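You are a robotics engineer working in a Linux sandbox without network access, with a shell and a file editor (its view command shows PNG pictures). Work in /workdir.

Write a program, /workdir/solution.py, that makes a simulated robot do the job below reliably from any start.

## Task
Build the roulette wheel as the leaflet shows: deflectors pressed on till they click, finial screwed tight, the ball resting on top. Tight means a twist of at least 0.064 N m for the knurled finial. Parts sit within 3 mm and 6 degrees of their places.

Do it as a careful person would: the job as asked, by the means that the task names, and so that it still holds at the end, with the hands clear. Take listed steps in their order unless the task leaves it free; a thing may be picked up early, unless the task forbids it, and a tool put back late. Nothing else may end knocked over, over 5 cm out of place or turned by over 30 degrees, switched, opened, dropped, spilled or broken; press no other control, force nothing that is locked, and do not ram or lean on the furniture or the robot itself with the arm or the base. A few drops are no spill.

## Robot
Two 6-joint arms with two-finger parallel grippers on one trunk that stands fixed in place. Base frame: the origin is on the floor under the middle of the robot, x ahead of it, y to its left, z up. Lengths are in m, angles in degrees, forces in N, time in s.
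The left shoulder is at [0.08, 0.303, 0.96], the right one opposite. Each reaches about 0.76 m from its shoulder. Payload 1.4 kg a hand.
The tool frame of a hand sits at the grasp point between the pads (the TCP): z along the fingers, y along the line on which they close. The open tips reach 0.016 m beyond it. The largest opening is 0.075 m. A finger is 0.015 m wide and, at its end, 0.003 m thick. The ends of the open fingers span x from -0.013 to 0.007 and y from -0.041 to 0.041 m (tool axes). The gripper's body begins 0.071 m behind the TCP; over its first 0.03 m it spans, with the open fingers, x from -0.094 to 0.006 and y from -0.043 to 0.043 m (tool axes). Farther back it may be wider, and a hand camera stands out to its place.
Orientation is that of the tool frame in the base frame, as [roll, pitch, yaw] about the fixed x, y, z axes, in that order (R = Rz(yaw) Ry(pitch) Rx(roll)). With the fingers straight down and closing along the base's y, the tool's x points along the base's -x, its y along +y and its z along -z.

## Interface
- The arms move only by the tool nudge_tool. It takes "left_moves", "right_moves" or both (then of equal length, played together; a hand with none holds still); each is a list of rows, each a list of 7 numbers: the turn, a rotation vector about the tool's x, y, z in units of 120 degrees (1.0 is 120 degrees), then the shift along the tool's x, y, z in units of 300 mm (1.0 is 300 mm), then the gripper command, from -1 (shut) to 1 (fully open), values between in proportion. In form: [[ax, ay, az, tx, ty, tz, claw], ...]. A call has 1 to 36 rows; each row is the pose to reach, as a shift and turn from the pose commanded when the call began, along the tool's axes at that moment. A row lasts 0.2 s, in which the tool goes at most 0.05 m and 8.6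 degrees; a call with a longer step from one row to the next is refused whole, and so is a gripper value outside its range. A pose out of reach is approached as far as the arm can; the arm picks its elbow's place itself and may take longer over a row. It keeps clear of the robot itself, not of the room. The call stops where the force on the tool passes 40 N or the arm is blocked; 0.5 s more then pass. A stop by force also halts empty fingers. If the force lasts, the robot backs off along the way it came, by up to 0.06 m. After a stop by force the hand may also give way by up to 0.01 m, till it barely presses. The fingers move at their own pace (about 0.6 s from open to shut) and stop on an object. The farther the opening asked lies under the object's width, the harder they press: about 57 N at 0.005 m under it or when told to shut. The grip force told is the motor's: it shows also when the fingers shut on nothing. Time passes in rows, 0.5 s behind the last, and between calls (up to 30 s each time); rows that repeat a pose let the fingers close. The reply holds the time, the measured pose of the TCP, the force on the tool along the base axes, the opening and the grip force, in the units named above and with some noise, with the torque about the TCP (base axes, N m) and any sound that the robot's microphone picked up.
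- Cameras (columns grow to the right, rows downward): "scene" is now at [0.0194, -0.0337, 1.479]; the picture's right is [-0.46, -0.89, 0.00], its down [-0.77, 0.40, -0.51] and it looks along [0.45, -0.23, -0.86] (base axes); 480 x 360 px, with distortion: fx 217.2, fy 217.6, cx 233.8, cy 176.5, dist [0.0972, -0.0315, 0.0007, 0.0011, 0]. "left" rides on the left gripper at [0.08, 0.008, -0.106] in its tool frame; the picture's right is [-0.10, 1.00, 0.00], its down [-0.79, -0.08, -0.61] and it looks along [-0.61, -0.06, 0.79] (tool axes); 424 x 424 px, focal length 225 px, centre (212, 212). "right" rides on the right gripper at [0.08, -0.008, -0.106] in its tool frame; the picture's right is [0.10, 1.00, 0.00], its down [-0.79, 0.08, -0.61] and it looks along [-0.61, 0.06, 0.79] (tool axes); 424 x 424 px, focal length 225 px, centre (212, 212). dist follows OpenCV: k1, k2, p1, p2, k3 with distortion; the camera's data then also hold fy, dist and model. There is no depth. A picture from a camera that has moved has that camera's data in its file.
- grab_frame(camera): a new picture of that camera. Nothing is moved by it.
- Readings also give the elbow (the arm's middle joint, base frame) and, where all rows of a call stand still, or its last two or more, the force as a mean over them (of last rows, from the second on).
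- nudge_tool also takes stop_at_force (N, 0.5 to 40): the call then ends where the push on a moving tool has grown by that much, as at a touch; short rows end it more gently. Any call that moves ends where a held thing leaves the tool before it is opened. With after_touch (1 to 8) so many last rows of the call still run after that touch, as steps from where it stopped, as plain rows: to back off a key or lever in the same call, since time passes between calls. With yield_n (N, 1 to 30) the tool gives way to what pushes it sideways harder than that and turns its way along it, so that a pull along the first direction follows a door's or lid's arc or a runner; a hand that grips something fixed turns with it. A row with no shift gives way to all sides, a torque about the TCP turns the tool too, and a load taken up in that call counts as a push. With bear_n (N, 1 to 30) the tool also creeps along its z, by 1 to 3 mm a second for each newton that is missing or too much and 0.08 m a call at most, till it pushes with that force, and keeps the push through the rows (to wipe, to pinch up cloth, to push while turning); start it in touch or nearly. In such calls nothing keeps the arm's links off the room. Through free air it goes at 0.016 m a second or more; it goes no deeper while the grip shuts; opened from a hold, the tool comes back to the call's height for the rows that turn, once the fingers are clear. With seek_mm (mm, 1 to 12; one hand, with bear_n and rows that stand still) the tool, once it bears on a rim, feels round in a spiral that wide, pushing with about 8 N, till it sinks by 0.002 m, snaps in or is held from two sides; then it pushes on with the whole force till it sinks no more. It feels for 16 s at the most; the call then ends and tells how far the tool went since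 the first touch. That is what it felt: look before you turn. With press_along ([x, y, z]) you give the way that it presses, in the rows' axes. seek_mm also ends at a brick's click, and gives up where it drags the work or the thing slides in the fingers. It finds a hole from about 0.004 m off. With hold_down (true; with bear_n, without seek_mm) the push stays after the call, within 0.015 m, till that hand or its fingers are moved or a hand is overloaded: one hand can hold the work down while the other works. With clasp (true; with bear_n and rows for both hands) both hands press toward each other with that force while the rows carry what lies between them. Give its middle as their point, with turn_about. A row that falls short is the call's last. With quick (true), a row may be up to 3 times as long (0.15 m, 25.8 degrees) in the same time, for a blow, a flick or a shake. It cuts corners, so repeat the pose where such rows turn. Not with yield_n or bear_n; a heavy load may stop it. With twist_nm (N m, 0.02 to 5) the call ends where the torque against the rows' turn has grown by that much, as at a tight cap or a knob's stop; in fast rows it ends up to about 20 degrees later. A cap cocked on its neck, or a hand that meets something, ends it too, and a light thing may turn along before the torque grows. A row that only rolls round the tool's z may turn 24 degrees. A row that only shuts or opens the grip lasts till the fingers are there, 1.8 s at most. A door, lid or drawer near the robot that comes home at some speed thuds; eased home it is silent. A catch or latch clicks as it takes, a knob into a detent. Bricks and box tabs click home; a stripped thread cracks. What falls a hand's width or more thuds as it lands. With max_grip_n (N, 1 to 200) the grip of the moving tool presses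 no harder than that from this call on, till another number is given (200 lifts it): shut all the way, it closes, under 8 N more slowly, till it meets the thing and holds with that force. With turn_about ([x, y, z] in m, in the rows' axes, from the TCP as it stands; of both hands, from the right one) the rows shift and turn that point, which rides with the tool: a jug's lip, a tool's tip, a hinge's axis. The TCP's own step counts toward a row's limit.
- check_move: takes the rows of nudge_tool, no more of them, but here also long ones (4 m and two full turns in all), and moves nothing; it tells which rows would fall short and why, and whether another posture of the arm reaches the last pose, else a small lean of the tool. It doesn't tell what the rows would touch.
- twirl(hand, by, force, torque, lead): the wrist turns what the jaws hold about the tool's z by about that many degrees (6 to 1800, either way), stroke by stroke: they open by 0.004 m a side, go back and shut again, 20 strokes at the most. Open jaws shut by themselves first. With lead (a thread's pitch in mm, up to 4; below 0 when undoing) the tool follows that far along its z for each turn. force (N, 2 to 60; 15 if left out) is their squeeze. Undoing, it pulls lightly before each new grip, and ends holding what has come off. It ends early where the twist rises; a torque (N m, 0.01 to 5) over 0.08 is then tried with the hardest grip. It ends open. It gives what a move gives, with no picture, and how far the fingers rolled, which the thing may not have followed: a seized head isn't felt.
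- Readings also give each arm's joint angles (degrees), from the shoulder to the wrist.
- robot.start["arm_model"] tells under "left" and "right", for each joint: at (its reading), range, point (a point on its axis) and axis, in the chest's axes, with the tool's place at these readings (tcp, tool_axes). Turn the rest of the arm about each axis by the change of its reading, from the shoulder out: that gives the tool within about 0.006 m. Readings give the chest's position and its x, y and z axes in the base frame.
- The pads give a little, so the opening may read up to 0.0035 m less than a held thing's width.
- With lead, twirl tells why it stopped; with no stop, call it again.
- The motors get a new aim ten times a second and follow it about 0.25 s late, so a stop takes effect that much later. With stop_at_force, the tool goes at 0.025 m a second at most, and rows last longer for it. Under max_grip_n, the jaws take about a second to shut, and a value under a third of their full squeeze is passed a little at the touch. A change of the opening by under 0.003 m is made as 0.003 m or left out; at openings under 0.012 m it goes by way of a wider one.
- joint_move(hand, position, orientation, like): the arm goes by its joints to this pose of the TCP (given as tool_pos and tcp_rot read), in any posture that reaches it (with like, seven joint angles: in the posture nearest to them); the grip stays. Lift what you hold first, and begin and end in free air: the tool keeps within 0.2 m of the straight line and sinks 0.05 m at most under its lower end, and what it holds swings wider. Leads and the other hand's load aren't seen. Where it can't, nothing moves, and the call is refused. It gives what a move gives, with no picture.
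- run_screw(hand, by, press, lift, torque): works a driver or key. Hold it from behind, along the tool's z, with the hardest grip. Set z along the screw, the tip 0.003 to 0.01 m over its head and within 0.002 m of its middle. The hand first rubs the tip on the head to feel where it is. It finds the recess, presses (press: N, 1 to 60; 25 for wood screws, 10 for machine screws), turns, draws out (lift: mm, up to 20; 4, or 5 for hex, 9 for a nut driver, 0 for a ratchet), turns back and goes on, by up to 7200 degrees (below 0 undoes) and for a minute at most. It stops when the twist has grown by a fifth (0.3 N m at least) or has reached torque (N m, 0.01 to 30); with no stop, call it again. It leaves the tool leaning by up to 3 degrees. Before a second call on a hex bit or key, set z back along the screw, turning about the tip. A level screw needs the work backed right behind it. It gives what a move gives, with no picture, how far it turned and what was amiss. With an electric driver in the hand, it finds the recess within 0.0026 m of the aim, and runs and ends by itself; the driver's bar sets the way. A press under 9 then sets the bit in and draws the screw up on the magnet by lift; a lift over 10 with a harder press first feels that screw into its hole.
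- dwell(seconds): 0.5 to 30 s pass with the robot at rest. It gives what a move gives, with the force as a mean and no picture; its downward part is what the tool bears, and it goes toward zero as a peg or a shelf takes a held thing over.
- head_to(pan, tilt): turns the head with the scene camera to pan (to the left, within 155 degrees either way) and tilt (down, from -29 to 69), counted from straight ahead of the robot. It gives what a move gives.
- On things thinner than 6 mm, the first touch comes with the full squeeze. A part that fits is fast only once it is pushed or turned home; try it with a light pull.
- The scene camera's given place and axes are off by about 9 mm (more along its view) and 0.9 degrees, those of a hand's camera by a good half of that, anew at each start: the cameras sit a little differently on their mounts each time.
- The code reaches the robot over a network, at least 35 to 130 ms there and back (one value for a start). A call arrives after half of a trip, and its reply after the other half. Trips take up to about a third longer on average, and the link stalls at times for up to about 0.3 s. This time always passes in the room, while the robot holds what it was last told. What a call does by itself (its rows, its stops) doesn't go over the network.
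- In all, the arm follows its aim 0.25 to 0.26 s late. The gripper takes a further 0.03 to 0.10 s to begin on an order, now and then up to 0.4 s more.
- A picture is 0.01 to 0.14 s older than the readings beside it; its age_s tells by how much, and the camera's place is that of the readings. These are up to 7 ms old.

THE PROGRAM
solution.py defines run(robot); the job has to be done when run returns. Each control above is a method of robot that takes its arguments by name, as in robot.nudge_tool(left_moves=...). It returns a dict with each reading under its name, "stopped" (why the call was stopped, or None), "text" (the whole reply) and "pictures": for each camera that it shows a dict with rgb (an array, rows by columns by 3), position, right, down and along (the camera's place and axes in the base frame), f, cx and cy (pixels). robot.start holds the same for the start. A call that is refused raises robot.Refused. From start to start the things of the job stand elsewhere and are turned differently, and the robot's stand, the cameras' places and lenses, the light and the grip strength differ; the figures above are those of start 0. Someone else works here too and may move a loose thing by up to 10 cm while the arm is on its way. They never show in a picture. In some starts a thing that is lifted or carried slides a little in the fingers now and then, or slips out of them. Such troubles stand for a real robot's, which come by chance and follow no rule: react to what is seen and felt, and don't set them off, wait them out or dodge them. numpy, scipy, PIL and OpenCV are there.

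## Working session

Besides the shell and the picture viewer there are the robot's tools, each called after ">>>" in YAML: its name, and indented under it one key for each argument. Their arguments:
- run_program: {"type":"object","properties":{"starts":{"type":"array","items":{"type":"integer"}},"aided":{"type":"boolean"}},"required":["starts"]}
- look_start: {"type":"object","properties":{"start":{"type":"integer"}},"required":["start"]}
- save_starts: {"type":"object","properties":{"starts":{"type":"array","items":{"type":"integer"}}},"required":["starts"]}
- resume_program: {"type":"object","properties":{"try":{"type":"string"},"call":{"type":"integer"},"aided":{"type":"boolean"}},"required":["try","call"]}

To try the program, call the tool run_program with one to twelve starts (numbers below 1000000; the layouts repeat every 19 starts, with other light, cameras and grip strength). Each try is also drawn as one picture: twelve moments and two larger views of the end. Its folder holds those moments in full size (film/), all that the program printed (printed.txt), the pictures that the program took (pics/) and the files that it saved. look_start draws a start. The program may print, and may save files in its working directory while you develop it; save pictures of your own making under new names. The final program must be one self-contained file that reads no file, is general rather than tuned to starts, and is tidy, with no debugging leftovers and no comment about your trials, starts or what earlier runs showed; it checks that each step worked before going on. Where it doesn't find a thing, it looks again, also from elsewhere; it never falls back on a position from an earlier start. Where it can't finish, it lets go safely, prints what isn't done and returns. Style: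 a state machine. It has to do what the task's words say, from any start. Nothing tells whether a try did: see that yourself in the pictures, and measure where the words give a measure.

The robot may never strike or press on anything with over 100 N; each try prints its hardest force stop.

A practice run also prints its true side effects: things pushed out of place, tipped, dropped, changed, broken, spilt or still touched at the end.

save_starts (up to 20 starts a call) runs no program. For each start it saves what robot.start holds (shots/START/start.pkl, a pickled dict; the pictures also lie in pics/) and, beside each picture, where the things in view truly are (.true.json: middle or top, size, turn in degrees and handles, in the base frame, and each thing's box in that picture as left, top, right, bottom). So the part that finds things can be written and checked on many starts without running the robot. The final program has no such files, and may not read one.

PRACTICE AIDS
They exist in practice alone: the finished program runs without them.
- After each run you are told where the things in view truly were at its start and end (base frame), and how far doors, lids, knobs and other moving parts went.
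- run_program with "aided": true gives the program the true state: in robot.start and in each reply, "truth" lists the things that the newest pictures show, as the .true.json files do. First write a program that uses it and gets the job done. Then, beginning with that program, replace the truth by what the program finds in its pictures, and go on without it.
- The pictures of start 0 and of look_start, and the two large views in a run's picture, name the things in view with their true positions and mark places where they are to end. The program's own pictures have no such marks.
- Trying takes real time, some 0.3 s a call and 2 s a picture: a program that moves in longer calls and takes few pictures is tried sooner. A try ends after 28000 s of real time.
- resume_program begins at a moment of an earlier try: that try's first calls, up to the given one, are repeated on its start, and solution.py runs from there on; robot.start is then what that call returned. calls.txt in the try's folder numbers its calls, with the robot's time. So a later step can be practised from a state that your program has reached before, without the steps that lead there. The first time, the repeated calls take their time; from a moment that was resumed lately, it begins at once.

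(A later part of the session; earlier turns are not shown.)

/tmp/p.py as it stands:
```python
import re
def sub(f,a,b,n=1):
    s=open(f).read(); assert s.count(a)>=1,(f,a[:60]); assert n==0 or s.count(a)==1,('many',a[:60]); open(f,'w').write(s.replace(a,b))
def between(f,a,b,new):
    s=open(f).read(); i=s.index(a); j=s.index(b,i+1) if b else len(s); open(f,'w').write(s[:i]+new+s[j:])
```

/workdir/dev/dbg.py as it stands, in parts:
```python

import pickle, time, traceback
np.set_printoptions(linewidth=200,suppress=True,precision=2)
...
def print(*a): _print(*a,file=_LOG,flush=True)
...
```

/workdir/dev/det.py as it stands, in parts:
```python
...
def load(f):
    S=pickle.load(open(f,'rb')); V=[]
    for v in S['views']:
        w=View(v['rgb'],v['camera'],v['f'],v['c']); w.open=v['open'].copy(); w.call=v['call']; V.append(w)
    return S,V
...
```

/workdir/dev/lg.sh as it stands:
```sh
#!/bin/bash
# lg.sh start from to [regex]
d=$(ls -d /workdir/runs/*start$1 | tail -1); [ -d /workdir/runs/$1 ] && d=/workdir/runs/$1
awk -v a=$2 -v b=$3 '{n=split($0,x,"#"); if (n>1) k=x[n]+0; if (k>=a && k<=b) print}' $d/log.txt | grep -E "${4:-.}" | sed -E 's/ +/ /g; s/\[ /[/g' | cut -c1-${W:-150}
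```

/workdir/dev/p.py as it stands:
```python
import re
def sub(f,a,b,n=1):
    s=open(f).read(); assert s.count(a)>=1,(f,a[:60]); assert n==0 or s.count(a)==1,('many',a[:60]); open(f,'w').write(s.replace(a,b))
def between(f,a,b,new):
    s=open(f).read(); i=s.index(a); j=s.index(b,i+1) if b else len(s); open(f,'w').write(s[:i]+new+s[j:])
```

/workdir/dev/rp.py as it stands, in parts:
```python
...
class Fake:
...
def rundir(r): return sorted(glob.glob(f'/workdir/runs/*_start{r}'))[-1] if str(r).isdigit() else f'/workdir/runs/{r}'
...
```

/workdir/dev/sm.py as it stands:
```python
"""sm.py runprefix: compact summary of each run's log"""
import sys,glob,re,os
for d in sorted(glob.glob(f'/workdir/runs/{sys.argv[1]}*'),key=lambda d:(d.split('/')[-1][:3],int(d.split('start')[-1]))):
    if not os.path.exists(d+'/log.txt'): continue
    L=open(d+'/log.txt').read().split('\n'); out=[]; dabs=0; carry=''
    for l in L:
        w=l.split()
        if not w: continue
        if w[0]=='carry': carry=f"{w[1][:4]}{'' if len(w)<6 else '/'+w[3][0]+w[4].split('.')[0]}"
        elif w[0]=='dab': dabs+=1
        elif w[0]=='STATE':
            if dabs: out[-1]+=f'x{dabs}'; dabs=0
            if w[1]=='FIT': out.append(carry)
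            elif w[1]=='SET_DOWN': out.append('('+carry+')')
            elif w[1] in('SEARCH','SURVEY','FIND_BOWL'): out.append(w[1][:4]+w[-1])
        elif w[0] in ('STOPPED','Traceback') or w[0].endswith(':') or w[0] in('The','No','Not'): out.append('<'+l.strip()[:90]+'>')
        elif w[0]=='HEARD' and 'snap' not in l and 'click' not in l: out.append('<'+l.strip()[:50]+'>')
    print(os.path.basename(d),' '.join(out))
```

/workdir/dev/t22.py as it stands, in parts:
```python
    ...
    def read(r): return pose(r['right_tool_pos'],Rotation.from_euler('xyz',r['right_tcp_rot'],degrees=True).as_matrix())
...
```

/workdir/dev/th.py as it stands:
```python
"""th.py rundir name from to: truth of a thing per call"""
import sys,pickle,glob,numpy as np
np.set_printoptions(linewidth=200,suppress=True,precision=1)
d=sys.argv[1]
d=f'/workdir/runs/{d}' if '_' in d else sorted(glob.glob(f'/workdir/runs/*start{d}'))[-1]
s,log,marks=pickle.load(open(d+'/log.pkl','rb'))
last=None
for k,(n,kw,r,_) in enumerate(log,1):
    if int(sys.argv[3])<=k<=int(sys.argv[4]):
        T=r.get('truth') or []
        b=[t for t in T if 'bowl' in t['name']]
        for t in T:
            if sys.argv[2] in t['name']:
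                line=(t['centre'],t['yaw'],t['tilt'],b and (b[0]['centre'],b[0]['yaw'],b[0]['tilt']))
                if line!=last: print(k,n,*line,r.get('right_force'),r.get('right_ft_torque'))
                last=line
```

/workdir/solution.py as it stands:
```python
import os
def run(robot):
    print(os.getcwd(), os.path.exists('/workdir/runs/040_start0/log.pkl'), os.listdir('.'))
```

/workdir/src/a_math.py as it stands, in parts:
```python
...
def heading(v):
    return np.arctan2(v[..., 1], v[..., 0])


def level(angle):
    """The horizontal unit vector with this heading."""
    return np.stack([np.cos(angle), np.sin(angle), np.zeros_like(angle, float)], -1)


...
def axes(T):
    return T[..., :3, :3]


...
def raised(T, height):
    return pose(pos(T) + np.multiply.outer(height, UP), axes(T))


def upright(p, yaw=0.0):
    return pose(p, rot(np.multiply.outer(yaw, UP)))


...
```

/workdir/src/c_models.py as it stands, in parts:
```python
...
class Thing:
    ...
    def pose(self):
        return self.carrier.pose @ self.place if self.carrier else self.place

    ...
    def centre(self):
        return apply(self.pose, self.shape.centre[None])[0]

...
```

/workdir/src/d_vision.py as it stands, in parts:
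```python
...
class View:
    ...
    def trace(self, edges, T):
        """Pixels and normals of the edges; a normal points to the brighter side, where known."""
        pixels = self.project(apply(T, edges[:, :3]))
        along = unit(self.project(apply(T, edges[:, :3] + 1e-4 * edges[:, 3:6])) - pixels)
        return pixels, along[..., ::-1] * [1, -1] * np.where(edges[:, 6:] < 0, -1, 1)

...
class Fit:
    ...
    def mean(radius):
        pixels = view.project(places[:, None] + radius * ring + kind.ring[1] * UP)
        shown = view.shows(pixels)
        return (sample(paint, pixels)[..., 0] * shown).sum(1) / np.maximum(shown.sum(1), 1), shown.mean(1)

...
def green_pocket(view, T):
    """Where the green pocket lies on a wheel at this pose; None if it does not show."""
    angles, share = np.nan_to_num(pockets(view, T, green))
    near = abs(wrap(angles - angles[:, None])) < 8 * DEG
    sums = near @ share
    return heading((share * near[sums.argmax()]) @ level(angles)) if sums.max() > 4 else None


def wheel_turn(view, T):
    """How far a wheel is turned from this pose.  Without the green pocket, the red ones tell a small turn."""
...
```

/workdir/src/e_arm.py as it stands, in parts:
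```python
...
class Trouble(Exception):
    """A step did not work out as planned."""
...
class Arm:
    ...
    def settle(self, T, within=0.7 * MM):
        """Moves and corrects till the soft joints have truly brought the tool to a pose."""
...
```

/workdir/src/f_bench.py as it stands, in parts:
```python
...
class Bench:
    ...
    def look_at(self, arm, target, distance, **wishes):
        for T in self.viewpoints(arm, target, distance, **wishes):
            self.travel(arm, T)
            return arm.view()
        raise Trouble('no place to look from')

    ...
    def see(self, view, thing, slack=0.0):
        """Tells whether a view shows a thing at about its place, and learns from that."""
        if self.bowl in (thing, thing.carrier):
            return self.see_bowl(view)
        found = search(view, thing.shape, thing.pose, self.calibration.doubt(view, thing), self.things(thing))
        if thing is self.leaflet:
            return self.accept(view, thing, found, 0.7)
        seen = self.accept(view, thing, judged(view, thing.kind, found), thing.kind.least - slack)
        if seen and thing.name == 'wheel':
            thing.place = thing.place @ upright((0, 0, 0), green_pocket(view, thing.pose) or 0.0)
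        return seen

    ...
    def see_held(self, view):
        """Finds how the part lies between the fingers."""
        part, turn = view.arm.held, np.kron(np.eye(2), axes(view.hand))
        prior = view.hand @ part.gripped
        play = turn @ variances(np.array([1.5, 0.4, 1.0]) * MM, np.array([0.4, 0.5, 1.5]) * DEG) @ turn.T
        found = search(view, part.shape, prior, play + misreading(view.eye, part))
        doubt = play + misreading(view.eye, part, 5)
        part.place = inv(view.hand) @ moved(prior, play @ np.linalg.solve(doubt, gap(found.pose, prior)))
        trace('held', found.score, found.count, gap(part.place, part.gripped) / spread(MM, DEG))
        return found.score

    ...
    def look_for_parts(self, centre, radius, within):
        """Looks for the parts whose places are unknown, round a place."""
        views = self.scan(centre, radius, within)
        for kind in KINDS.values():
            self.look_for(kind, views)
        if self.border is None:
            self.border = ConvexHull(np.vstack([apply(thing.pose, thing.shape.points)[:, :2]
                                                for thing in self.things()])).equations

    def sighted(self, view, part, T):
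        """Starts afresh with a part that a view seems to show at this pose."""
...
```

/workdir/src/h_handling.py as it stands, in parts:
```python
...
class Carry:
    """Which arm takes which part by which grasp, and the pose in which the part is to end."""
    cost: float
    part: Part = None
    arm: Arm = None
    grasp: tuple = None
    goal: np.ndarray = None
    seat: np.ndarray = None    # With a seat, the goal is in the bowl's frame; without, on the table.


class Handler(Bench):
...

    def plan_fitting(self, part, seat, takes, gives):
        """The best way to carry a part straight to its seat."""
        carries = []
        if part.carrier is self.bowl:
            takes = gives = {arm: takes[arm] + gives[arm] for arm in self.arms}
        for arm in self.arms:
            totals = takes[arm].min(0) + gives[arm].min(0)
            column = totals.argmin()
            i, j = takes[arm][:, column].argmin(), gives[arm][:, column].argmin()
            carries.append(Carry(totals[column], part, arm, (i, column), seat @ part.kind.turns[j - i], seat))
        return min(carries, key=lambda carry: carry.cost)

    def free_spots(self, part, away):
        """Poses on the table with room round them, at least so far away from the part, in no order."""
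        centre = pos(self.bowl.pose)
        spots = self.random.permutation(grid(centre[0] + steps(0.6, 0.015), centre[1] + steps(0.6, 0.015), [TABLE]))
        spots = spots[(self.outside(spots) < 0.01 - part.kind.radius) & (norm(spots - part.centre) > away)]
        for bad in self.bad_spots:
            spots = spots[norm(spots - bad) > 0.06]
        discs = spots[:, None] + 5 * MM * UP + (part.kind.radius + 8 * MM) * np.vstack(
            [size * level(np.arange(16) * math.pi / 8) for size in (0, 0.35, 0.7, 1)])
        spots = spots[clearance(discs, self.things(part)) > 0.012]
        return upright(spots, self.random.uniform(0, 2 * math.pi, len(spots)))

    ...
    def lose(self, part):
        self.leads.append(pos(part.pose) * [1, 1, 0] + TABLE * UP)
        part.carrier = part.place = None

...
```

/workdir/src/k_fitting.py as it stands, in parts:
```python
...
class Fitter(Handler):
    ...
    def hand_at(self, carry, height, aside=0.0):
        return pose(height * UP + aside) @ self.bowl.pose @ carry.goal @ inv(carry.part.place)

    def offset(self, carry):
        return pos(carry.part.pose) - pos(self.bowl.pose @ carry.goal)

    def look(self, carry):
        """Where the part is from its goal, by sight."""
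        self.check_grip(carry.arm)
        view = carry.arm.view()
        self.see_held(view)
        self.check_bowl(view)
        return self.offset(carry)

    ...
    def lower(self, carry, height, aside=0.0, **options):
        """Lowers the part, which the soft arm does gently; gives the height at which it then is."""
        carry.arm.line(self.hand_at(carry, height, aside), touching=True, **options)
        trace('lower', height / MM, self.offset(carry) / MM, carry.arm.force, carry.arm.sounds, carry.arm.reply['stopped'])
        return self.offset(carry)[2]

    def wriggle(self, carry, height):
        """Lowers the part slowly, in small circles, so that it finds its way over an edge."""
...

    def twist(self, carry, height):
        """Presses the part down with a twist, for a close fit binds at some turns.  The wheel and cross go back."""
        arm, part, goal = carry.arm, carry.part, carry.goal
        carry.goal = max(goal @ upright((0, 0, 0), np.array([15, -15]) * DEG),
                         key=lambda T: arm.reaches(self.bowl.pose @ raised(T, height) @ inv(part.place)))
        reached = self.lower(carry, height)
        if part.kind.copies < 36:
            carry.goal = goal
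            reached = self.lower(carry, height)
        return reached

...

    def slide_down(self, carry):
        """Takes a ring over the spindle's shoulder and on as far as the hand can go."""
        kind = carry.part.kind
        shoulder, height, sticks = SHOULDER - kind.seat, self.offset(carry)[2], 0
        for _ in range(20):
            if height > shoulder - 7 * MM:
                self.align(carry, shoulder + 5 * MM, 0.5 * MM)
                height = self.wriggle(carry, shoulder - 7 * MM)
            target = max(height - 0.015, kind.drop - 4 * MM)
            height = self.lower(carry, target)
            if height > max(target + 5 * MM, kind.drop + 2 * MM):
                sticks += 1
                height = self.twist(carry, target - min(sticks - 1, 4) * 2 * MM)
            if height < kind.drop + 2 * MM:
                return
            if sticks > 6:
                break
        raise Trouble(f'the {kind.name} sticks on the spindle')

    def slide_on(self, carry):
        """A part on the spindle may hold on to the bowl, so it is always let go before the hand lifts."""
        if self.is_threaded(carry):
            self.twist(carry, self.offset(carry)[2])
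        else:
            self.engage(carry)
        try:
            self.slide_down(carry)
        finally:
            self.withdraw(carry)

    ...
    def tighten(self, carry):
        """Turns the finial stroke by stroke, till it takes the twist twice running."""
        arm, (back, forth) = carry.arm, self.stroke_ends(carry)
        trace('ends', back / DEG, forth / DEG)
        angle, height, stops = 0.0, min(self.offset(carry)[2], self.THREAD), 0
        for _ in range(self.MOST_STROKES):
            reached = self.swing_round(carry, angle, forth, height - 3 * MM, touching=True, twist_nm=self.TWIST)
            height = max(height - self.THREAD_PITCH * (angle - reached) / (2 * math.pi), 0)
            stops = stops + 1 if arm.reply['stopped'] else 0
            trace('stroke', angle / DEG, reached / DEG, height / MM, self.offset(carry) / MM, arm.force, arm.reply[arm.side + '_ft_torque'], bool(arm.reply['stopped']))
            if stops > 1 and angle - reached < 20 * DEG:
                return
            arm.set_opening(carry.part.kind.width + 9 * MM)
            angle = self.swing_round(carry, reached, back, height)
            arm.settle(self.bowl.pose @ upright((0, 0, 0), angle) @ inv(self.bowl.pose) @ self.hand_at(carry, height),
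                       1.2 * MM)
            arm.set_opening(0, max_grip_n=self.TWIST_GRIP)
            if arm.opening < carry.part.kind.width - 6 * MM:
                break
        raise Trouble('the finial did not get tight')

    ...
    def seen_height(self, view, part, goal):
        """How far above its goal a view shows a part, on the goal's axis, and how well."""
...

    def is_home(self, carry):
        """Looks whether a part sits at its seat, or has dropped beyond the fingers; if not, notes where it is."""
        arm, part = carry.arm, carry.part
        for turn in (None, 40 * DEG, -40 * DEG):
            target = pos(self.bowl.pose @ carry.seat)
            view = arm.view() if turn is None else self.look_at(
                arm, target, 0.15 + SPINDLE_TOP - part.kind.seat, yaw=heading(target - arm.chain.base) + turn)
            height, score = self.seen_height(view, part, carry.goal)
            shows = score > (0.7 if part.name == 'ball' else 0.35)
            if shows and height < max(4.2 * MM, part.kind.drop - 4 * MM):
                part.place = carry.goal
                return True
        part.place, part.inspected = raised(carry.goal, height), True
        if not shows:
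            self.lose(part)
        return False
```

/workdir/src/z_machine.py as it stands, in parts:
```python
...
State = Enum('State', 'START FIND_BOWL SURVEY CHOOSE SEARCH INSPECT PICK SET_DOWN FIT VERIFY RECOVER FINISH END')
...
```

```bash
cd /workdir; python3 - <<'E'
exec(open('dev/p.py').read())
f='src/f_bench.py'
sub(f,"green_pocket(view, thing.pose) or 0.0)","wheel_turn(view, thing.pose))")
sub(f,"""        trace('held',""","""        if part.name == 'wheel':
            turn = upright((0, 0, 0), wheel_turn(view, view.hand @ part.place))
            part.place, part.gripped = part.place @ turn, part.gripped @ turn
        trace('held',""")
f='src/h_handling.py'
sub(f,"""    seat: np.ndarray = None    # With a seat, the goal is in the bowl's frame; without, on the table.
""","""    seat: np.ndarray = None    # With a seat, the goal is in the bowl's frame; without, on the table.
    tight: bool = False        # A finial has taken the twist.
""")
f='src/k_fitting.py'
sub(f,"""    def twist(self, carry, height):""","""    def centre(self, carry, height):
        \"\"\"Feels where a ring lies in the hand, from how far it can go each way round the spindle's thin end.\"\"\"
        arm, part, ends = carry.arm, carry.part, []
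        arm.settle(self.hand_at(carry, height))
        for way in level(QUARTERS[[0, 2, 1, 3]]):
            self.lower(carry, height, 7 * MM * way)
            ends.append(self.offset(carry) * [1, 1, 0])
        trace('centre', np.mean(ends, 0) / MM)
        shift = pose(-np.mean(ends, 0) @ axes(arm.pose))
        part.place, part.gripped = shift @ part.place, shift @ part.gripped

    def twist(self, carry, height):""")
between(f,"    def slide_down(self","    def slide_on(",'''    def slide_down(self, carry):
        """Takes a ring over the spindle's shoulder and on as far as the hand can go."""
        kind = carry.part.kind
        shoulder, height, sticks = SHOULDER - kind.seat, self.offset(carry)[2], 0
        for _ in range(20):
            if height > shoulder - 7 * MM:
                if sticks % 3:
                    self.centre(carry, shoulder + 3 * MM)
                else:
                    self.look(carry)
                carry.arm.settle(self.hand_at(carry, shoulder + 5 * MM), 0.5 * MM)
                height = self.wriggle(carry, shoulder - 7 * MM)
            target = max(height - 0.015, kind.drop - 4 * MM)
            height = self.lower(carry, target)
            if height > max(target + 5 * MM, kind.drop + 2 * MM):
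                sticks += 1
                height = self.twist(carry, target - min(sticks - 1, 4) * 2 * MM)
            if height < kind.drop + 2 * MM:
                return
            if sticks > 6:
                break
        raise Trouble(f'the {kind.name} sticks on the spindle')

''')
sub(f,"""            if stops > 1 and angle - reached < 20 * DEG:
                return
""","""            carry.tight = stops > 1 and angle - reached < 20 * DEG
            if carry.tight:
                return
""")
between(f,"    def is_home(self",None,'''    def is_home(self, carry):
        """Looks whether a part sits at its seat, or has dropped beyond the fingers; if not, notes where it is."""
        arm, part, target = carry.arm, carry.part, pos(self.bowl.pose @ carry.seat)
        for turn in (None, 40 * DEG, -40 * DEG):
            view = arm.view() if turn is None else self.look_at(
                arm, target, 0.15 + SPINDLE_TOP - part.kind.seat, yaw=heading(target - arm.chain.base) + turn)
            height, score = self.seen_height(view, part, carry.seat)
            shows, place = score > (0.7 if part.name == 'ball' else 0.35), raised(carry.seat, height)
            twist = wheel_turn(view, self.bowl.pose @ place) if part.name == 'wheel' else 0.0
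            home = shows and height < max(4.2 * MM, part.kind.drop - 4 * MM) and abs(twist) < 3.5 * DEG
            if home:
                break
        part.place, part.inspected = carry.seat if home else place @ upright((0, 0, 0), twist), True
        if not shows:
            self.lose(part)
        return home and (carry.tight or part.name != 'finial')
''')
f='src/z_machine.py'
sub(f,"""        if self.border is None:
            return State.SURVEY
""","""        if self.border is None:
            return State.SURVEY
        if self.carry and self.carry.part.carrier is self.bowl and not self.carry.part.inspected:
            return State.VERIFY
""")
E
./mk.sh dbg; python3 - <<'E'
import re
s=open('/workdir/src/h_handling.py').read()
print(s[s.index('    def plan_fitting'):s.index('    def free_spots')])
E
```

```text
2252 solution.py
    def plan_fitting(self, part, seat, takes, gives):
        """The best way to carry a part straight to its seat."""
        carries = []
        if part.carrier is self.bowl:
            takes = gives = {arm: takes[arm] + gives[arm] for arm in self.arms}
        for arm in self.arms:
            totals = takes[arm].min(0) + gives[arm].min(0)
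            column = totals.argmin()
            i, j = takes[arm][:, column].argmin(), gives[arm][:, column].argmin()
            carries.append(Carry(totals[column], part, arm, (i, column), seat @ part.kind.turns[j - i], seat))
        return min(carries, key=lambda carry: carry.cost)
```

```bash
cd /workdir; cat > dev/rq.py <<'E'
"""rq.py run upto: replays a run's logged replies through the CURRENT solution.py (smoke test; valid while the calls agree)"""
import sys,pickle,os
sys.path.insert(0,'/workdir/dev'); from rp import *
d=rundir(sys.argv[1]); start,log,_=pickle.load(open(d+'/log.pkl','rb'))
os.makedirs('/tmp/rq',exist_ok=True); os.chdir('/tmp/rq'); ns={'__name__':'__main__'}; exec(compile(open('/workdir/solution.py').read(),'sol','exec'),ns)
F=Fake(start,log,int(sys.argv[2]))
try: ns['run'](F)
except Stop: pass
print('calls',F.k)
E
OMP_NUM_THREADS=1 timeout 500 python3 dev/rq.py 040_start0 470 2>&1 | tail -8; tail -5 /tmp/rq/log.txt
```

```text
  File "sol", line 2208, in call
  File "/workdir/dev/rp.py", line 11, in call
    assert n==name,(n,name,s.k)
           ^^^^^^^
AssertionError: ('grab_frame', 'nudge_tool', 86)

left ['deflector', 'deflector', 'deflector', 'deflector', 'spacer', 'bearing', 'wheel', 'cone', 'turret', 'cross', 'collar', 'finial', 'ball'] cpu 46
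calls 86
  File "/workdir/dev/rp.py", line 11, in call
    assert n==name,(n,name,s.k)
           ^^^^^^^
AssertionError: ('grab_frame', 'nudge_tool', 86)
```

```bash
cd /workdir; python3 -m pyflakes solution.py 2>&1 | head; cat > dev/names.py <<'E'
"""undefined globals and unknown self attributes in solution.py"""
import ast,builtins,sys,re
src=open('/workdir/solution.py').read(); T=ast.parse(src)
defined=set(dir(builtins))
for n in ast.walk(T):
    if isinstance(n,(ast.FunctionDef,ast.ClassDef)): defined.add(n.name)
    elif isinstance(n,ast.alias): defined.add((n.asname or n.name).split('.')[0])
    elif isinstance(n,ast.Name) and isinstance(n.ctx,ast.Store): defined.add(n.id)
    elif isinstance(n,ast.arg): defined.add(n.arg)
    elif isinstance(n,ast.ExceptHandler) and n.name: defined.add(n.name)
    elif isinstance(n,ast.Attribute) and isinstance(n.ctx,ast.Store): defined.add(n.attr)
for n in ast.walk(T):
    if isinstance(n,ast.Name) and n.id not in defined: print('undefined',n.id,n.lineno)
    if isinstance(n,ast.Attribute) and isinstance(n.value,ast.Name) and n.value.id in('self','arm','carry','part','kind','view') and n.attr not in defined: print('attr',n.value.id,n.attr,n.lineno)
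for n in ast.walk(T):
    if isinstance(n,ast.FunctionDef) and len(re.findall(r'\b'+n.name+r'\b',src))==1 and not n.name.startswith(('on_','__')): print('unused',n.name)
for k,l in enumerate(src.split('\n'),1):
    if len(l)>120 and 'trace(' not in l and k<len(src[:src.find('import pickle, time')].split('\n')): print('long',k)
E
python3 dev/names.py
```

```text
python3.13: No module named pyflakes
unused land
long 572
long 1689
```

>>> run_program:
  starts: [6,7,13,1,5,11]
  aided: true

```text
start 6: the program ran to its end; ended at 1361 s after 729 calls; force stops 0; side effects: none; picture: runs/042_start6/film.png
truly, at the start (base frame, m): roulette bowl middle [0.498, 0.032, 0.797], turned -45.0 degrees; white spacer middle [0.548, -0.156, 0.741], turned -107.0 degrees; ball bearing middle [0.607, -0.227, 0.74], turned 77.0 degrees; numbered wheel middle [0.738, -0.073, 0.752], turned -43.0 degrees; wooden cone middle [0.317, 0.171, 0.749], turned 38.0 degrees; brass turret middle [0.245, 0.106, 0.747], turned 91.0 degrees; cross handle middle [0.441, 0.263, 0.74], turned -38.0 degrees; red collar middle [0.39, 0.316, 0.738], turned 74.0 degrees; knurled finial middle [0.452, 0.38, 0.747], turned 109.0 degrees; diamond deflector middle [0.312, 0.377, 0.74], turned 73.0 degrees; diamond deflector middle [0.542, 0.225, 0.74], turned 100.0 degrees; diamond deflector middle [0.238, 0.391, 0.74], turned 163.0 degrees; diamond deflector middle [0.27, 0.288, 0.74], turned -15.0 degrees
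truly, at the end (base frame, m): roulette bowl middle [0.498, 0.032, 0.797], turned -45.0 degrees; numbered wheel middle [0.499, 0.032, 0.782], turned -47.0 degrees; wooden cone middle [0.222, 0.186, 0.749], turned 38.0 degrees; brass turret middle [0.245, 0.106, 0.747], turned 91.0 degrees; cross handle middle [0.441, 0.263, 0.74], turned -38.0 degrees; red collar middle [0.39, 0.316, 0.738], turned 74.0 degrees; knurled finial middle [0.452, 0.38, 0.747], turned 109.0 degrees; diamond deflector middle [0.425, 0.106, 0.79], turned -44.0 degrees; diamond deflector middle [0.425, -0.041, 0.79], turned 135.0 degrees
left ['cone', 'turret', 'cross', 'collar', 'finial', 'ball'] cpu 137

start 7: the program ran to its end; ended at 1177 s after 611 calls; force stops 0; side effects: none; picture: runs/042_start7/film.png
truly, at the start (base frame, m): roulette bowl middle [0.554, 0.01, 0.797], turned -48.0 degrees; white spacer middle [0.586, -0.202, 0.741], turned 129.0 degrees; ball bearing middle [0.623, -0.265, 0.74], turned -68.0 degrees; numbered wheel middle [0.762, -0.201, 0.752], turned 44.0 degrees; wooden cone middle [0.345, 0.119, 0.749], turned -50.0 degrees; brass turret middle [0.316, 0.285, 0.747], turned 176.0 degrees; cross handle middle [0.422, 0.381, 0.74], turned -166.0 degrees; red collar middle [0.436, 0.214, 0.738], turned -38.0 degrees; knurled finial middle [0.377, 0.226, 0.747], turned -60.0 degrees; diamond deflector middle [0.464, 0.265, 0.74], turned 52.0 degrees; diamond deflector middle [0.407, 0.263, 0.74], turned 94.0 degrees; diamond deflector middle [0.482, 0.193, 0.74], turned 155.0 degrees; diamond deflector middle [0.439, 0.153, 0.74], turned 161.0 degrees
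truly, at the end (base frame, m): roulette bowl middle [0.547, 0.015, 0.797], turned -48.0 degrees; white spacer middle [0.586, -0.202, 0.741], turned 129.0 degrees; ball bearing middle [0.623, -0.265, 0.74], turned -68.0 degrees; numbered wheel middle [0.762, -0.201, 0.752], turned 44.0 degrees; wooden cone middle [0.345, 0.119, 0.749], turned -50.0 degrees; brass turret middle [0.316, 0.285, 0.747], turned 176.0 degrees; cross handle middle [0.422, 0.381, 0.74], turned -166.0 degrees; knurled finial middle [0.377, 0.226, 0.747], turned -60.0 degrees; diamond deflector middle [0.477, 0.092, 0.79], turned 131.0 degrees; diamond deflector middle [0.47, -0.055, 0.79], turned 132.0 degrees
left ['deflector', 'spacer', 'bearing', 'wheel', 'cone', 'turret', 'cross', 'collar', 'finial', 'ball'] cpu 136

start 13: the program ran to its end; ended at 814 s after 432 calls; force stops 0; side effects: none; picture: runs/042_start13/film.png
truly, at the start (base frame, m): roulette bowl middle [0.554, -0.002, 0.797], turned -45.0 degrees; white spacer middle [0.663, -0.283, 0.741], turned 37.0 degrees; ball bearing middle [0.678, -0.218, 0.74], turned 46.0 degrees; numbered wheel middle [0.772, -0.138, 0.752], turned -45.0 degrees; wooden cone middle [0.339, 0.088, 0.749], turned -36.0 degrees; brass turret middle [0.283, 0.238, 0.747], turned -116.0 degrees; cross handle middle [0.452, 0.195, 0.74], turned 24.0 degrees; red collar middle [0.418, 0.337, 0.738], turned 91.0 degrees; knurled finial middle [0.516, 0.244, 0.747], turned -133.0 degrees; diamond deflector middle [0.478, 0.359, 0.74], turned 92.0 degrees; diamond deflector middle [0.351, 0.257, 0.74], turned 126.0 degrees; diamond deflector middle [0.393, 0.275, 0.74], turned 142.0 degrees; diamond deflector middle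 [0.308, 0.29, 0.74], turned 68.0 degrees; card case middle [0.247, 0.817, 0.77], turned -25.0 degrees
truly, at the end (base frame, m): roulette bowl middle [0.542, 0.005, 0.797], turned -46.0 degrees; white spacer middle [0.663, -0.283, 0.741], turned 37.0 degrees; ball bearing middle [0.678, -0.218, 0.74], turned 46.0 degrees; numbered wheel middle [0.772, -0.138, 0.752], turned -45.0 degrees; wooden cone middle [0.339, 0.088, 0.749], turned -36.0 degrees; brass turret middle [0.283, 0.238, 0.747], turned -116.0 degrees; cross handle middle [0.452, 0.195, 0.74], turned 24.0 degrees; red collar middle [0.418, 0.337, 0.738], turned 91.0 degrees; knurled finial middle [0.516, 0.244, 0.747], turned -133.0 degrees; diamond deflector middle [0.467, -0.067, 0.79], turned 134.0 degrees; diamond deflector middle [0.47, 0.08, 0.79], turned 132.0 degrees
left ['deflector', 'spacer', 'bearing', 'wheel', 'cone', 'turret', 'cross', 'collar', 'finial', 'ball'] cpu 85

start 1: the program ran to its end; ended at 1119 s after 893 calls; force stops 0; side effects: none; picture: runs/042_start1/film.png
truly, at the start (base frame, m): roulette bowl middle [0.393, -0.383, 0.797], turned -93.0 degrees; white spacer middle [0.325, -0.644, 0.741], turned -124.0 degrees; numbered wheel middle [0.45, -0.681, 0.752], turned -89.0 degrees; wooden cone middle [0.556, -0.096, 0.755], turned 133.0 degrees; brass turret middle [0.492, 0.017, 0.747], turned -102.0 degrees; cross handle middle [0.532, -0.16, 0.741], turned -102.0 degrees; red collar middle [0.507, 0.053, 0.738], turned 150.0 degrees; roulette ball middle [0.262, -0.577, 0.753], turned -104.0 degrees; knurled finial middle [0.385, -0.049, 0.747], turned -178.0 degrees; diamond deflector middle [0.459, -0.181, 0.74], turned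 -84.0 degrees; diamond deflector middle [0.411, -0.189, 0.74], turned -124.0 degrees; diamond deflector middle [0.393, 0.051, 0.74], turned 53.0 degrees; diamond deflector middle [0.374, -0.143, 0.74], turned 102.0 degrees; ball stand middle [0.262, -0.577, 0.741], turned -104.0 degrees; price card middle [0.528, 0.625, 0.96], turned -62.0 degrees; brown chip carrier middle [0.506, 0.67, 0.87], turned -60.0 degrees
truly, at the end (base frame, m): roulette bowl middle [0.393, -0.383, 0.797], turned -93.0 degrees; white spacer middle [0.325, -0.644, 0.741], turned -124.0 degrees; ball bearing middle [0.295, -0.694, 0.74], turned 114.0 degrees; numbered wheel middle [0.45, -0.681, 0.752], turned -89.0 degrees; wooden cone middle [0.593, -0.234, 0.749], turned 103.0 degrees; brass turret middle [0.492, 0.017, 0.747], turned -102.0 degrees; cross handle middle [0.532, -0.16, 0.74], turned -105.0 degrees; red collar middle [0.507, 0.053, 0.738], turned 150.0 degrees; roulette ball middle [0.262, -0.577, 0.753], turned -104.0 degrees; knurled finial middle [0.385, -0.049, 0.747], turned -178.0 degrees; diamond deflector middle [0.289, -0.378, 0.79], turned 89.0 degrees; diamond deflector middle [0.397, -0.279, 0.79], turned -93.0 degrees; diamond deflector middle [0.362, -0.203, 0.74], turned 20.0 degrees; diamond deflector middle [0.388, -0.487, 0.79], turned -93.0 degrees; ball stand middle [0.262, -0.577, 0.741], turned -104.0 degrees; price card middle [0.528, 0.625, 0.96], turned -62.0 degrees
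left ['deflector', 'deflector', 'spacer', 'bearing', 'wheel', 'cone', 'turret', 'cross', 'collar', 'finial', 'ball'] cpu 117

start 5: the program ran to its end; ended at 1061 s after 687 calls; force stops 0; side effects: none; picture: runs/042_start5/film.png
truly, at the start (base frame, m): roulette bowl middle [0.373, -0.337, 0.797], turned -87.0 degrees; white spacer middle [0.316, -0.609, 0.741], turned 71.0 degrees; ball bearing middle [0.261, -0.614, 0.74], turned 134.0 degrees; numbered wheel middle [0.497, -0.67, 0.752], turned -27.0 degrees; wooden cone middle [0.412, -0.03, 0.749], turned 90.0 degrees; brass turret middle [0.321, -0.115, 0.747], turned 167.0 degrees; cross handle middle [0.449, 0.101, 0.74], turned 134.0 degrees; red collar middle [0.434, -0.157, 0.738], turned 50.0 degrees; roulette ball middle [0.325, -0.521, 0.753], turned -89.0 degrees; knurled finial middle [0.56, 0.004, 0.747], turned 81.0 degrees; diamond deflector middle [0.564, -0.089, 0.74], turned -168.0 degrees; diamond deflector middle [0.558, -0.189, 0.74], turned -37.0 degrees; diamond deflector middle [0.617, -0.031, 0.74], turned 94.0 degrees; diamond deflector middle [0.558, -0.128, 0.74], turned 0.0 degrees; ball stand middle [0.325, -0.521, 0.741], turned -89.0 degrees; brown chip carrier middle [0.506, 0.72, 0.87], turned -60.0 degrees
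truly, at the end (base frame, m): roulette bowl middle [0.373, -0.337, 0.797], turned -87.0 degrees; numbered wheel middle [0.373, -0.337, 0.782], turned -87.0 degrees; wooden cone middle [0.373, -0.337, 0.789], turned 42.0 degrees; brass turret middle [0.373, -0.337, 0.816], turned 120.0 degrees; cross handle middle [0.372, -0.337, 0.834], turned 93.0 degrees; red collar middle [0.373, -0.337, 0.843], turned 6.0 degrees; roulette ball middle [0.373, -0.337, 0.878], turned -56.0 degrees; knurled finial middle [0.373, -0.337, 0.86], turned 86.0 degrees; diamond deflector middle [0.269, -0.343, 0.79], turned 94.0 degrees; diamond deflector middle [0.378, -0.441, 0.79], turned -86.0 degrees; diamond deflector middle [0.367, -0.233, 0.79], turned 93.0 degrees; ball stand middle [0.324, -0.522, 0.741], turned -89.0 degrees
left [] cpu 101

start 11: the program ran to its end; ended at 1167 s after 722 calls; force stops 0; side effects: none; picture: runs/042_start11/film.png
truly, at the start (base frame, m): roulette bowl middle [0.375, -0.33, 0.797], turned -90.0 degrees; white spacer middle [0.281, -0.501, 0.741], turned -170.0 degrees; ball bearing middle [0.271, -0.556, 0.74], turned -18.0 degrees; numbered wheel middle [0.467, -0.676, 0.752], turned -174.0 degrees; wooden cone middle [0.386, -0.095, 0.756], turned -162.0 degrees; brass turret middle [0.542, -0.062, 0.752], turned 176.0 degrees; cross handle middle [0.509, -0.111, 0.741], turned -78.0 degrees; red collar middle [0.421, 0.001, 0.738], turned -93.0 degrees; roulette ball middle [0.334, -0.535, 0.753], turned -101.0 degrees; knurled finial middle [0.346, 0.056, 0.747], turned -32.0 degrees; diamond deflector middle [0.511, -0.014, 0.74], turned -155.0 degrees; diamond deflector middle [0.47, 0.117, 0.74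], turned -30.0 degrees; diamond deflector middle [0.443, 0.039, 0.74], turned 10.0 degrees; ball stand middle [0.334, -0.535, 0.741], turned -101.0 degrees; brown chip carrier middle [0.506, 0.72, 0.87], turned -60.0 degrees
truly, at the end (base frame, m): roulette bowl middle [0.375, -0.33, 0.797], turned -90.0 degrees; numbered wheel middle [0.375, -0.33, 0.782], turned -90.0 degrees; wooden cone middle [0.375, -0.331, 0.789], turned -171.0 degrees; brass turret middle [0.375, -0.33, 0.816], turned 117.0 degrees; cross handle middle [0.375, -0.33, 0.834], turned -180.0 degrees; red collar middle [0.375, -0.33, 0.843], turned -104.0 degrees; knurled finial middle [0.375, -0.33, 0.86], turned -149.0 degrees; diamond deflector middle [0.271, -0.33, 0.79], turned 91.0 degrees; diamond deflector middle [0.479, -0.33, 0.79], turned 89.0 degrees; diamond deflector middle [0.375, -0.434, 0.79], turned -92.0 degrees; diamond deflector middle [0.375, -0.226, 0.79], turned 91.0 degrees; ball stand middle [0.333, -0.535, 0.741], turned -101.0 degrees
left [] cpu 147
```

```bash
cd /workdir; python3 dev/sm.py 042 | cut -c1-1800
```

```text
042_start1 FIND#4 SURV#14 <The cross is not where it seemed to be.> SEAR#72 (cone/r21) <SET_DOWN: the cone did not get down to the table> (cone/r21) <SET_DOWN: the cone did not get down to the table> (cone/r21) SEAR#111 <The deflector is not where it seemed to be.> SEAR#125 defl/r1x1 defl/r9x1 defl/r1x1 <VERIFY: the deflector is not at its seat> defl/r5 <FIT: the deflector did not go on>x11 (defl/r5) defl/r1 <FIT: something is in the way of the right hand>x1 (defl/r1) defl/r1 <FIT: something is in the way of the right hand>x1 (defl/r1) defl/r1 <FIT: the deflector did not go on>x11 (defl/r1) defl/r1 <FIT: the deflector did not go on>x11 (defl/r1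) defl/r1 <FIT: something is in the way of the right hand>x1 (defl/r1) defl/r1 <FIT: something is in the way of the right hand>x1 (defl/r1) defl/r1 <FIT: something is in the way of the right hand>x1 <Not done: deflector, deflector, spacer, bearing, wheel, cone, turret, cross, collar, finia>
042_start5 FIND#4 SURV#14 defl/r13x1 defl/r17x1 defl/r21x1 (defl/r41) defl/r1x2 spac/r5x1 bear/r5x1 whee/r25x1 cone/r1x1 turr/r1x1 (cros/l1) cros/r1x1 coll/r1x1 fini/r29 <STOPPED stopped in row 10 (right hand): the torque grew by the amount asked; the command c> <STOPPED stopped in row 3 (right hand): the torque grew by the amount asked; the commande c>x1 ball/r1 <The wheel is built.>
042_start6 FIND#4 SURV#14 defl/l9x1 defl/l17x1 <PICK: the left arm was stopped: out of reach> <The cone is not where it seemed to be.> SEAR#167 (defl/l-11) defl/l41 <STOPPED stopped in row 7 (left hand): the arm was blocked; the commanded pose is now the c>x3 <PICK: the deflector does not show under the hand> (defl/l1) defl/l29x2 spac/r25x1 bear/r25x1 whee/r53 <FIT: something is in the way of the right hand>x1 <PICK: the cone does not show under the hand> <PICK: something is in the way of the right hand> <PICK: something is in the way of the right hand> <PICK: the cone does not show under the hand> <The cone is not where it seemed to be.> SEAR#498 SEAR#502 SURV#502 SEAR#562 SURV#562 <PICK: the cone does not show under the hand> <PICK: the cone does not show under the hand> <PICK: something is in the way of the right hand> <PICK: something is in the way of the right hand> <The cone is not where it seemed to be.> SEAR#647 SEAR#652 SURV#652 <PICK: the cone does not show under the hand> <Not done: cone, turret, cross, collar, finial, ball>
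042_start7 FIND#4 SURV#14 defl/l17x1 defl/l29x1 defl/l45 <STOPPED stopped in row 8 (left hand): the arm was blocked; the commanded pose is now the c>x1 (defl/l1) defl/l53 <FIT: the bowl is not where it was> FIND#226 (defl/l53) defl/l53 <FIT: the bowl is not where it was> (defl/l53) FIND#275 defl/l53 <STOPPED stopped in row 10 (left hand): the arm was blocked; the commanded pose is now th c> <STOPPED stopped in row 17 (left hand): the arm was blocked; the commanded pose is now th c> <STOPPED stopped in row 23 (left hand): the arm was blocked (hand on something outside);  c> <FIT: the bowl is not where it was>x1 (defl/l53) FIND#336 <The deflector is not where it seemed to be.> SEAR#349 SEAR#356 SURV#356 <PICK: the fingers did not close on the deflector> <PICK: the fingers did not close on the deflector> <The deflector is not where it seemed to be.> SEAR#459 SEAR#465 SURV#465 SEAR#530 SURV#530 SEAR#610 <Not done: deflector, spacer, bearing, wheel, cone, turret, cross, collar, finial, ball>
042_start11 FIND#4 SURV#14 (cone/r9) SEAR#93 (turr/r37) SEAR#124 defl/r1x2 defl/r13x2 defl/r17x2 (defl/l1) defl/r1x1 spac/r1x1 bear/r1x1 whee/r21x1 cone/r1x1 turr/r1x1 cros/r1x1 coll/r1x1 fini/r1 <STOPPED stopped in row 9 (right hand): the torque grew by the amount asked; the commande c> <STOPPED stopped in row 21 (right hand): the torque grew by the amount asked; the command c> <STOPPED stopped in row 3 (right hand): the torque grew by the amount asked; the commande c>x1 ball/r1 <The wheel is built.>
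042_start13 FIND#4 SURV#14 defl/l13x1 defl/l29x1 defl/l41x1 (defl/l9) defl/l53 <STOPPED stopped in row 9 (left hand): the arm was blocked; the commanded pose is now the c> <STOPPED stopped in row 24 (left hand): the arm was blocked (hand on something outside);  c> <FIT: something is in the way of the left hand>x2 (defl/l53) SEAR#245 SURV#245 SEAR#305 SURV#305 SEAR#363 SURV#363 SEAR#431 <Not done: deflector, spacer, bearing, wheel, cone, turret, cross, collar, finial, ball>
```

```bash
cd /workdir; W=130 dev/lg.sh 1 60 130 'STATE|carry|down|found|try|close|gripped|held|SET_|The |HEARD' | head -70; python3 dev/th.py 1 cone 60 125
```

```text
close 1.51 #60
found ball [0.27 -0.57 0.75] 0.00 #60
try spacer [0.33 -0.64 0.74] 0.01 [True, True, True] #60
found spacer [0.33 -0.64 0.74] 0.01 #60
try cross [0.53 -0.16 0.74] 0.04 [True, True] #60
found cross [0.53 -0.16 0.74] 0.04 #60
try deflector [0.38 -0.14 0.74] 0.00 [True, True] #60
found deflector [0.38 -0.14 0.74] 0.00 #60
try deflector [0.41 -0.18 0.74] 0.01 [True, True] #60
found deflector [0.41 -0.18 0.74] 0.01 #60
try deflector [0.39 0.06 0.74] 0.01 [True] #60
close 0.40 #64
found deflector [0.39 0.06 0.74] 0.02 #64
try deflector [0.46 -0.18 0.74] 0.00 [True, True] #64
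found deflector [0.46 -0.18 0.74] 0.00 #64
STATE CHOOSE 13 151.10 cpu 42 #64
carry cone 2.23 right 21.00 table [0.58 -0.27 0.73] #64
STATE INSPECT 13 151.10 cpu 44 #64
STATE CHOOSE 13 156.60 cpu 45 #66
carry cross inf None None table None #66
STATE INSPECT 13 156.60 cpu 45 #66
The cross is not where it seemed to be.
STATE CHOOSE 13 166.20 cpu 46 #72
STATE SEARCH 13 166.20 cpu 46 #72
STATE CHOOSE 13 171.20 cpu 48 #76
carry cone 1.92 right 21.00 table [0.53 -0.21 0.73] #76
STATE PICK 13 171.20 cpu 55 #76
gripped 34.70 59.30 [-0.84 -0.23 -1.21 -0.06 0.14 -0. ] #88
STATE SET_DOWN 13 194.60 cpu 56 #89
held 1.04 187 [-0.08 -0.09 0.13 -0.08 0.24 0.42] #90
down [6.7 0.97 9.67 0.31 -1.47 -0.06] [-1.7 -0.6 6.8] #96
SET_DOWN: the cone did not get down to the table
STATE RECOVER 13 202.90 cpu 57 #96
STATE CHOOSE 13 206.70 cpu 57 #97
carry cone 1.22 right 21.00 table [0.58 -0.17 0.73] #97
STATE SET_DOWN 13 206.70 cpu 57 #97
held 0.89 188 [0.11 0.06 0.09 -0.11 0.5 0.61] #98
down [3.89 1.53 10.94 0.34 -1.03 0.18] [-0.5 -0.1 4.7] #102
SET_DOWN: the cone did not get down to the table
STATE RECOVER 13 213.60 cpu 57 #102
STATE CHOOSE 13 217.40 cpu 57 #103
carry cone 1.22 right 21.00 table [0.59 -0.23 0.73] #103
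STATE SET_DOWN 13 217.40 cpu 58 #103
held 0.89 191 [0.84 -0.1 0.31 0. 0.56 -0.01] #104
down [1.94 -0.62 1.54 0. -0.45 -0.1 ] [0. 0.5 0.1] #108
STATE CHOOSE 13 228.60 cpu 58 #111
STATE SEARCH 13 228.60 cpu 58 #111
STATE CHOOSE 13 237.90 cpu 61 #117
carry deflector 1.19 right 1.00 seat [-0.1 0. 0.05] #117
STATE INSPECT 13 237.90 cpu 62 #117
STATE CHOOSE 13 242.50 cpu 63 #119
carry deflector inf None None table None #119
STATE INSPECT 13 242.50 cpu 63 #119
The deflector is not where it seemed to be.
STATE CHOOSE 13 252.20 cpu 63 #125
STATE SEARCH 13 252.20 cpu 63 #125
try deflector [0.49 -0.23 0.74] 0.01 [False] #129
60 grab_frame [0.556, -0.096, 0.755] 133.0 7 ([0.393, -0.383, 0.797], -93.0, 0) None None
88 nudge_tool [0.556, -0.095, 0.755] 133.0 7 ([0.393, -0.383, 0.797], -93.0, 0) [1.6, 1.7, 0.4] [-0.03, 0.04, -0.02]
89 nudge_tool [0.555, -0.096, 0.792] 133.0 7 ([0.393, -0.383, 0.797], -93.0, 0) [-0.6, 0.1, -0.6] [0.02, -0.02, 0.01]
91 nudge_tool [0.552, -0.096, 0.816] 133.0 7 ([0.393, -0.383, 0.797], -93.0, 0) [-6.1, -3.5, -1.2] [-0.02, -0.01, 0.02]
92 nudge_tool [0.53, -0.217, 0.819] 105.0 1 ([0.393, -0.383, 0.797], -93.0, 0) [-1.7, -0.1, -0.4] [-0.05, 0.01, 0.03]
93 nudge_tool [0.531, -0.217, 0.795] 104.0 1 ([0.393, -0.383, 0.797], -93.0, 0) [0.3, 0.0, 0.7] [-0.02, 0.06, -0.01]
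94 nudge_tool [0.527, -0.219, 0.76] 104.0 1 ([0.393, -0.383, 0.797], -93.0, 0) [-0.1, 0.6, 0.7] [-0.01, 0.02, 0.0]
95 nudge_tool [0.531, -0.22, 0.761] 104.0 1 ([0.393, -0.383, 0.797], -93.0, 0) [-1.9, -0.2, -0.3] [0.01, 0.02, -0.01]
96 nudge_tool [0.537, -0.218, 0.759] 104.0 2 ([0.393, -0.383, 0.797], -93.0, 0) [-1.7, -0.6, 6.8] [0.12, -0.03, -0.01]
97 nudge_tool [0.539, -0.218, 0.885] 104.0 2 ([0.393, -0.383, 0.797], -93.0, 0) [-0.9, -0.3, -1.8] [0.04, 0.0, -0.01]
99 nudge_tool [0.574, -0.176, 0.821] 108.0 1 ([0.393, -0.383, 0.797], -93.0, 0) [-2.6, -0.4, -0.8] [0.02, 0.03, -0.01]
100 nudge_tool [0.576, -0.175, 0.792] 109.0 2 ([0.393, -0.383, 0.797], -93.0, 0) [-1.7, 0.0, 0.5] [-0.01, 0.03, -0.04]
101 nudge_tool [0.576, -0.173, 0.761] 109.0 1 ([0.393, -0.383, 0.797], -93.0, 0) [0.4, -0.5, 0.8] [0.0, 0.1, -0.01]
102 nudge_tool [0.579, -0.172, 0.76] 110.0 1 ([0.393, -0.383, 0.797], -93.0, 0) [-0.5, -0.1, 4.7] [0.11, 0.13, 0.06]
103 nudge_tool [0.58, -0.171, 0.89] 110.0 1 ([0.393, -0.383, 0.797], -93.0, 0) [-2.5, -0.7, -0.9] [-0.04, -0.02, 0.01]
105 nudge_tool [0.591, -0.231, 0.824] 103.0 2 ([0.393, -0.383, 0.797], -93.0, 0) [2.9, 0.3, 0.0] [-0.01, 0.03, 0.04]
106 nudge_tool [0.59, -0.232, 0.793] 103.0 2 ([0.393, -0.383, 0.797], -93.0, 0) [-0.1, 1.0, 0.0] [-0.03, 0.04, -0.03]
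107 nudge_tool [0.589, -0.236, 0.76] 103.0 3 ([0.393, -0.383, 0.797], -93.0, 0) [-0.1, 0.4, -1.4] [-0.05, 0.0, 0.01]
108 nudge_tool [0.592, -0.235, 0.751] 103.0 1 ([0.393, -0.383, 0.797], -93.0, 0) [0.0, 0.5, 0.1] [0.02, -0.02, -0.04]
109 nudge_tool [0.593, -0.234, 0.75] 103.0 1 ([0.393, -0.383, 0.797], -93.0, 0) [2.8, -0.1, 0.9] [0.04, -0.05, 0.0]
110 nudge_tool [0.593, -0.234, 0.749] 103.0 0 ([0.393, -0.383, 0.797], -93.0, 0) [0.0, 0.2, -0.1] [-0.01, 0.0, -0.02]
```

```bash
cd /workdir; W=130 dev/lg.sh 1 125 300 'STATE (PICK|FIT|VER)|carry|dab|lower|height|TRUTH|gripped|HEARD|blocked|FIT:|VERIFY:' | head -70
```

```text
carry deflector 1.19 right 1.00 seat [-0.1 0. 0.05] #132
STATE PICK 13 265.90 cpu 68 #132
gripped 11.50 58.40 [0.31 -0.15 -1.35 0.06 -0.06 -0.17] #142
STATE FIT 13 278.30 cpu 69 #143
dab 0 [0.05 -0.61 2.67] [-0. 0. 0.] [-0.1 -0.1 2.4] #153
 HEARD snap call 154
lower 0.00 [0.35 -0.03 0.97] [0.6 1.1 10.8] snap None #154
STATE VERIFY 13 296.10 cpu 70 #157
height deflector 0.73 4.50 #158
height deflector 0.61 5.00 #160
height deflector 0.50 -2.50 #162
 TRUTH diamond deflector [-104.07 -1.45 55. ] yaw 0.0 tilt 0
carry deflector 1.30 right 9.00 seat [0.1 0. 0.05] #162
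carry deflector 1.30 right 9.00 seat [0.1 0. 0.05] #164
STATE PICK 12 306.30 cpu 72 #164
gripped 11.30 58.50 [-0.62 0.14 0.26 -0.05 -0.03 0.1 ] #176
STATE FIT 12 322.40 cpu 73 #177
dab 0 [0.14 0.79 2.4 ] [0. 0. -0.] [1.2 0.3 5.1] #186
 HEARD snap call 187
lower 0.00 [-0.03 0.08 0.82] [0.6 -0.6 11.2] snap None #187
STATE VERIFY 12 344.90 cpu 74 #190
height deflector 0.67 4.00 #191
 TRUTH diamond deflector [-104.07 -1.45 55. ] yaw 0.0 tilt 0
 TRUTH diamond deflector [104.12 0.45 55. ] yaw 0.0 tilt 0
carry deflector 1.65 right 1.00 seat [-0. -0.1 0.05] #191
carry deflector 1.63 right 1.00 seat [-0. -0.1 0.05] #194
STATE PICK 11 350.40 cpu 75 #194
gripped 11.50 58.90 [1.32 0.55 -0.96 -0.01 0.15 -0. ] #205
STATE FIT 11 365.20 cpu 76 #206
dab 0 [-0.26 -0.02 4.86] [0. 0. -0.] [-1.7 -0.5 6.5] #218
 HEARD snap call 219
lower 0.00 [0.01 -0.45 1.03] [0.4 -0.6 9.3] snap None #219
STATE VERIFY 11 388.90 cpu 77 #222
height deflector 0.55 4.50 #223
height deflector 0.55 5.00 #225
height deflector 0.43 5.00 #227
 TRUTH diamond deflector [0.4 -103.12 55. ] yaw 182.0 tilt 0
 TRUTH diamond deflector [-104.12 -0.45 55. ] yaw 0.0 tilt 0
 TRUTH diamond deflector [104.07 1.45 55. ] yaw 0.0 tilt 0
VERIFY: the deflector is not at its seat
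carry deflector 1.99 right 5.00 seat [-0. -0.1 0.05] #228
carry deflector 2.00 right 5.00 seat [-0. -0.1 0.05] #230
STATE PICK 11 404.30 cpu 79 #230
gripped 11.50 58.60 [0.6 -0.01 -0.28 -0.07 -0.03 0.08] #240
STATE FIT 11 416.40 cpu 80 #241
dab 0 [1.57 -0.08 10.52] [0. 0. 0.] [-3. -1.4 21.1] #255
lower 11.00 [1.73 -3.41 6.72] [-0.7 -0.8 4. ] None #256
dab 1 [0.61 -0.58 6.38] [0. 0. -0.] [-0.2 -1.2 8.6] #265
lower 0.00 [0.63 -0.96 5.63] [-0.8 -0.7 16.9] None #266
lower 0.00 [0.3 -1.15 5.23] [-1.8 -1.6 22.1] None #267
lower 0.00 [-2.25 -0.03 3.35] [-1.2 -0.9 26.4] None #268
lower 11.00 [-2.87 1.13 11.3 ] [-0.3 -0.3 -0.3] None #269
dab 2 [0.06 -1.11 6. ] [0. 0. -0.] [-2.6 -0.8 8.1] #278
lower 0.00 [-0.19 -1.78 5.48] [-0.9 -0.6 17.5] None #279
lower 0.00 [-0.49 -1.64 5.55] [-1.1 -1.2 22.5] None #280
lower 0.00 [-2.54 -0.75 3.28] [-1.2 -1.7 27.4] None #281
lower 11.00 [-2.23 -1.2 10.45] [0.1 0.2 0.4] None #282
dab 3 [0.95 0.58 6.01] [0. 0. -0.] [-0.8 -0.6 8.6] #287
lower 0.00 [0.96 -0. 5.57] [-0.7 -0.4 15.4] None #288
lower 0.00 [0.4 -0.35 5.21] [-1.5 0.4 22. ] None #289
lower 0.00 [-1.87 0.97 4.12] [-1.4 -1.8 28.2] None #290
lower 11.00 [-0.62 0.64 11.64] [0.1 -0.6 -0.5] None #291
dab 4 [0.61 -0.01 6.01] [0. 0. 0.] [-2.4 -0.8 6.1] #297
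lower 0.00 [0.6 0.02 5.72] [-0.2 -2.1 14.5] None #298
lower 0.00 [0.15 -0.03 5.43] [-0.8 -1.2 21.5] None #299
lower 0.00 [-1.49 0.34 3.36] [-1.6 -2.5 27.5] None #300
```

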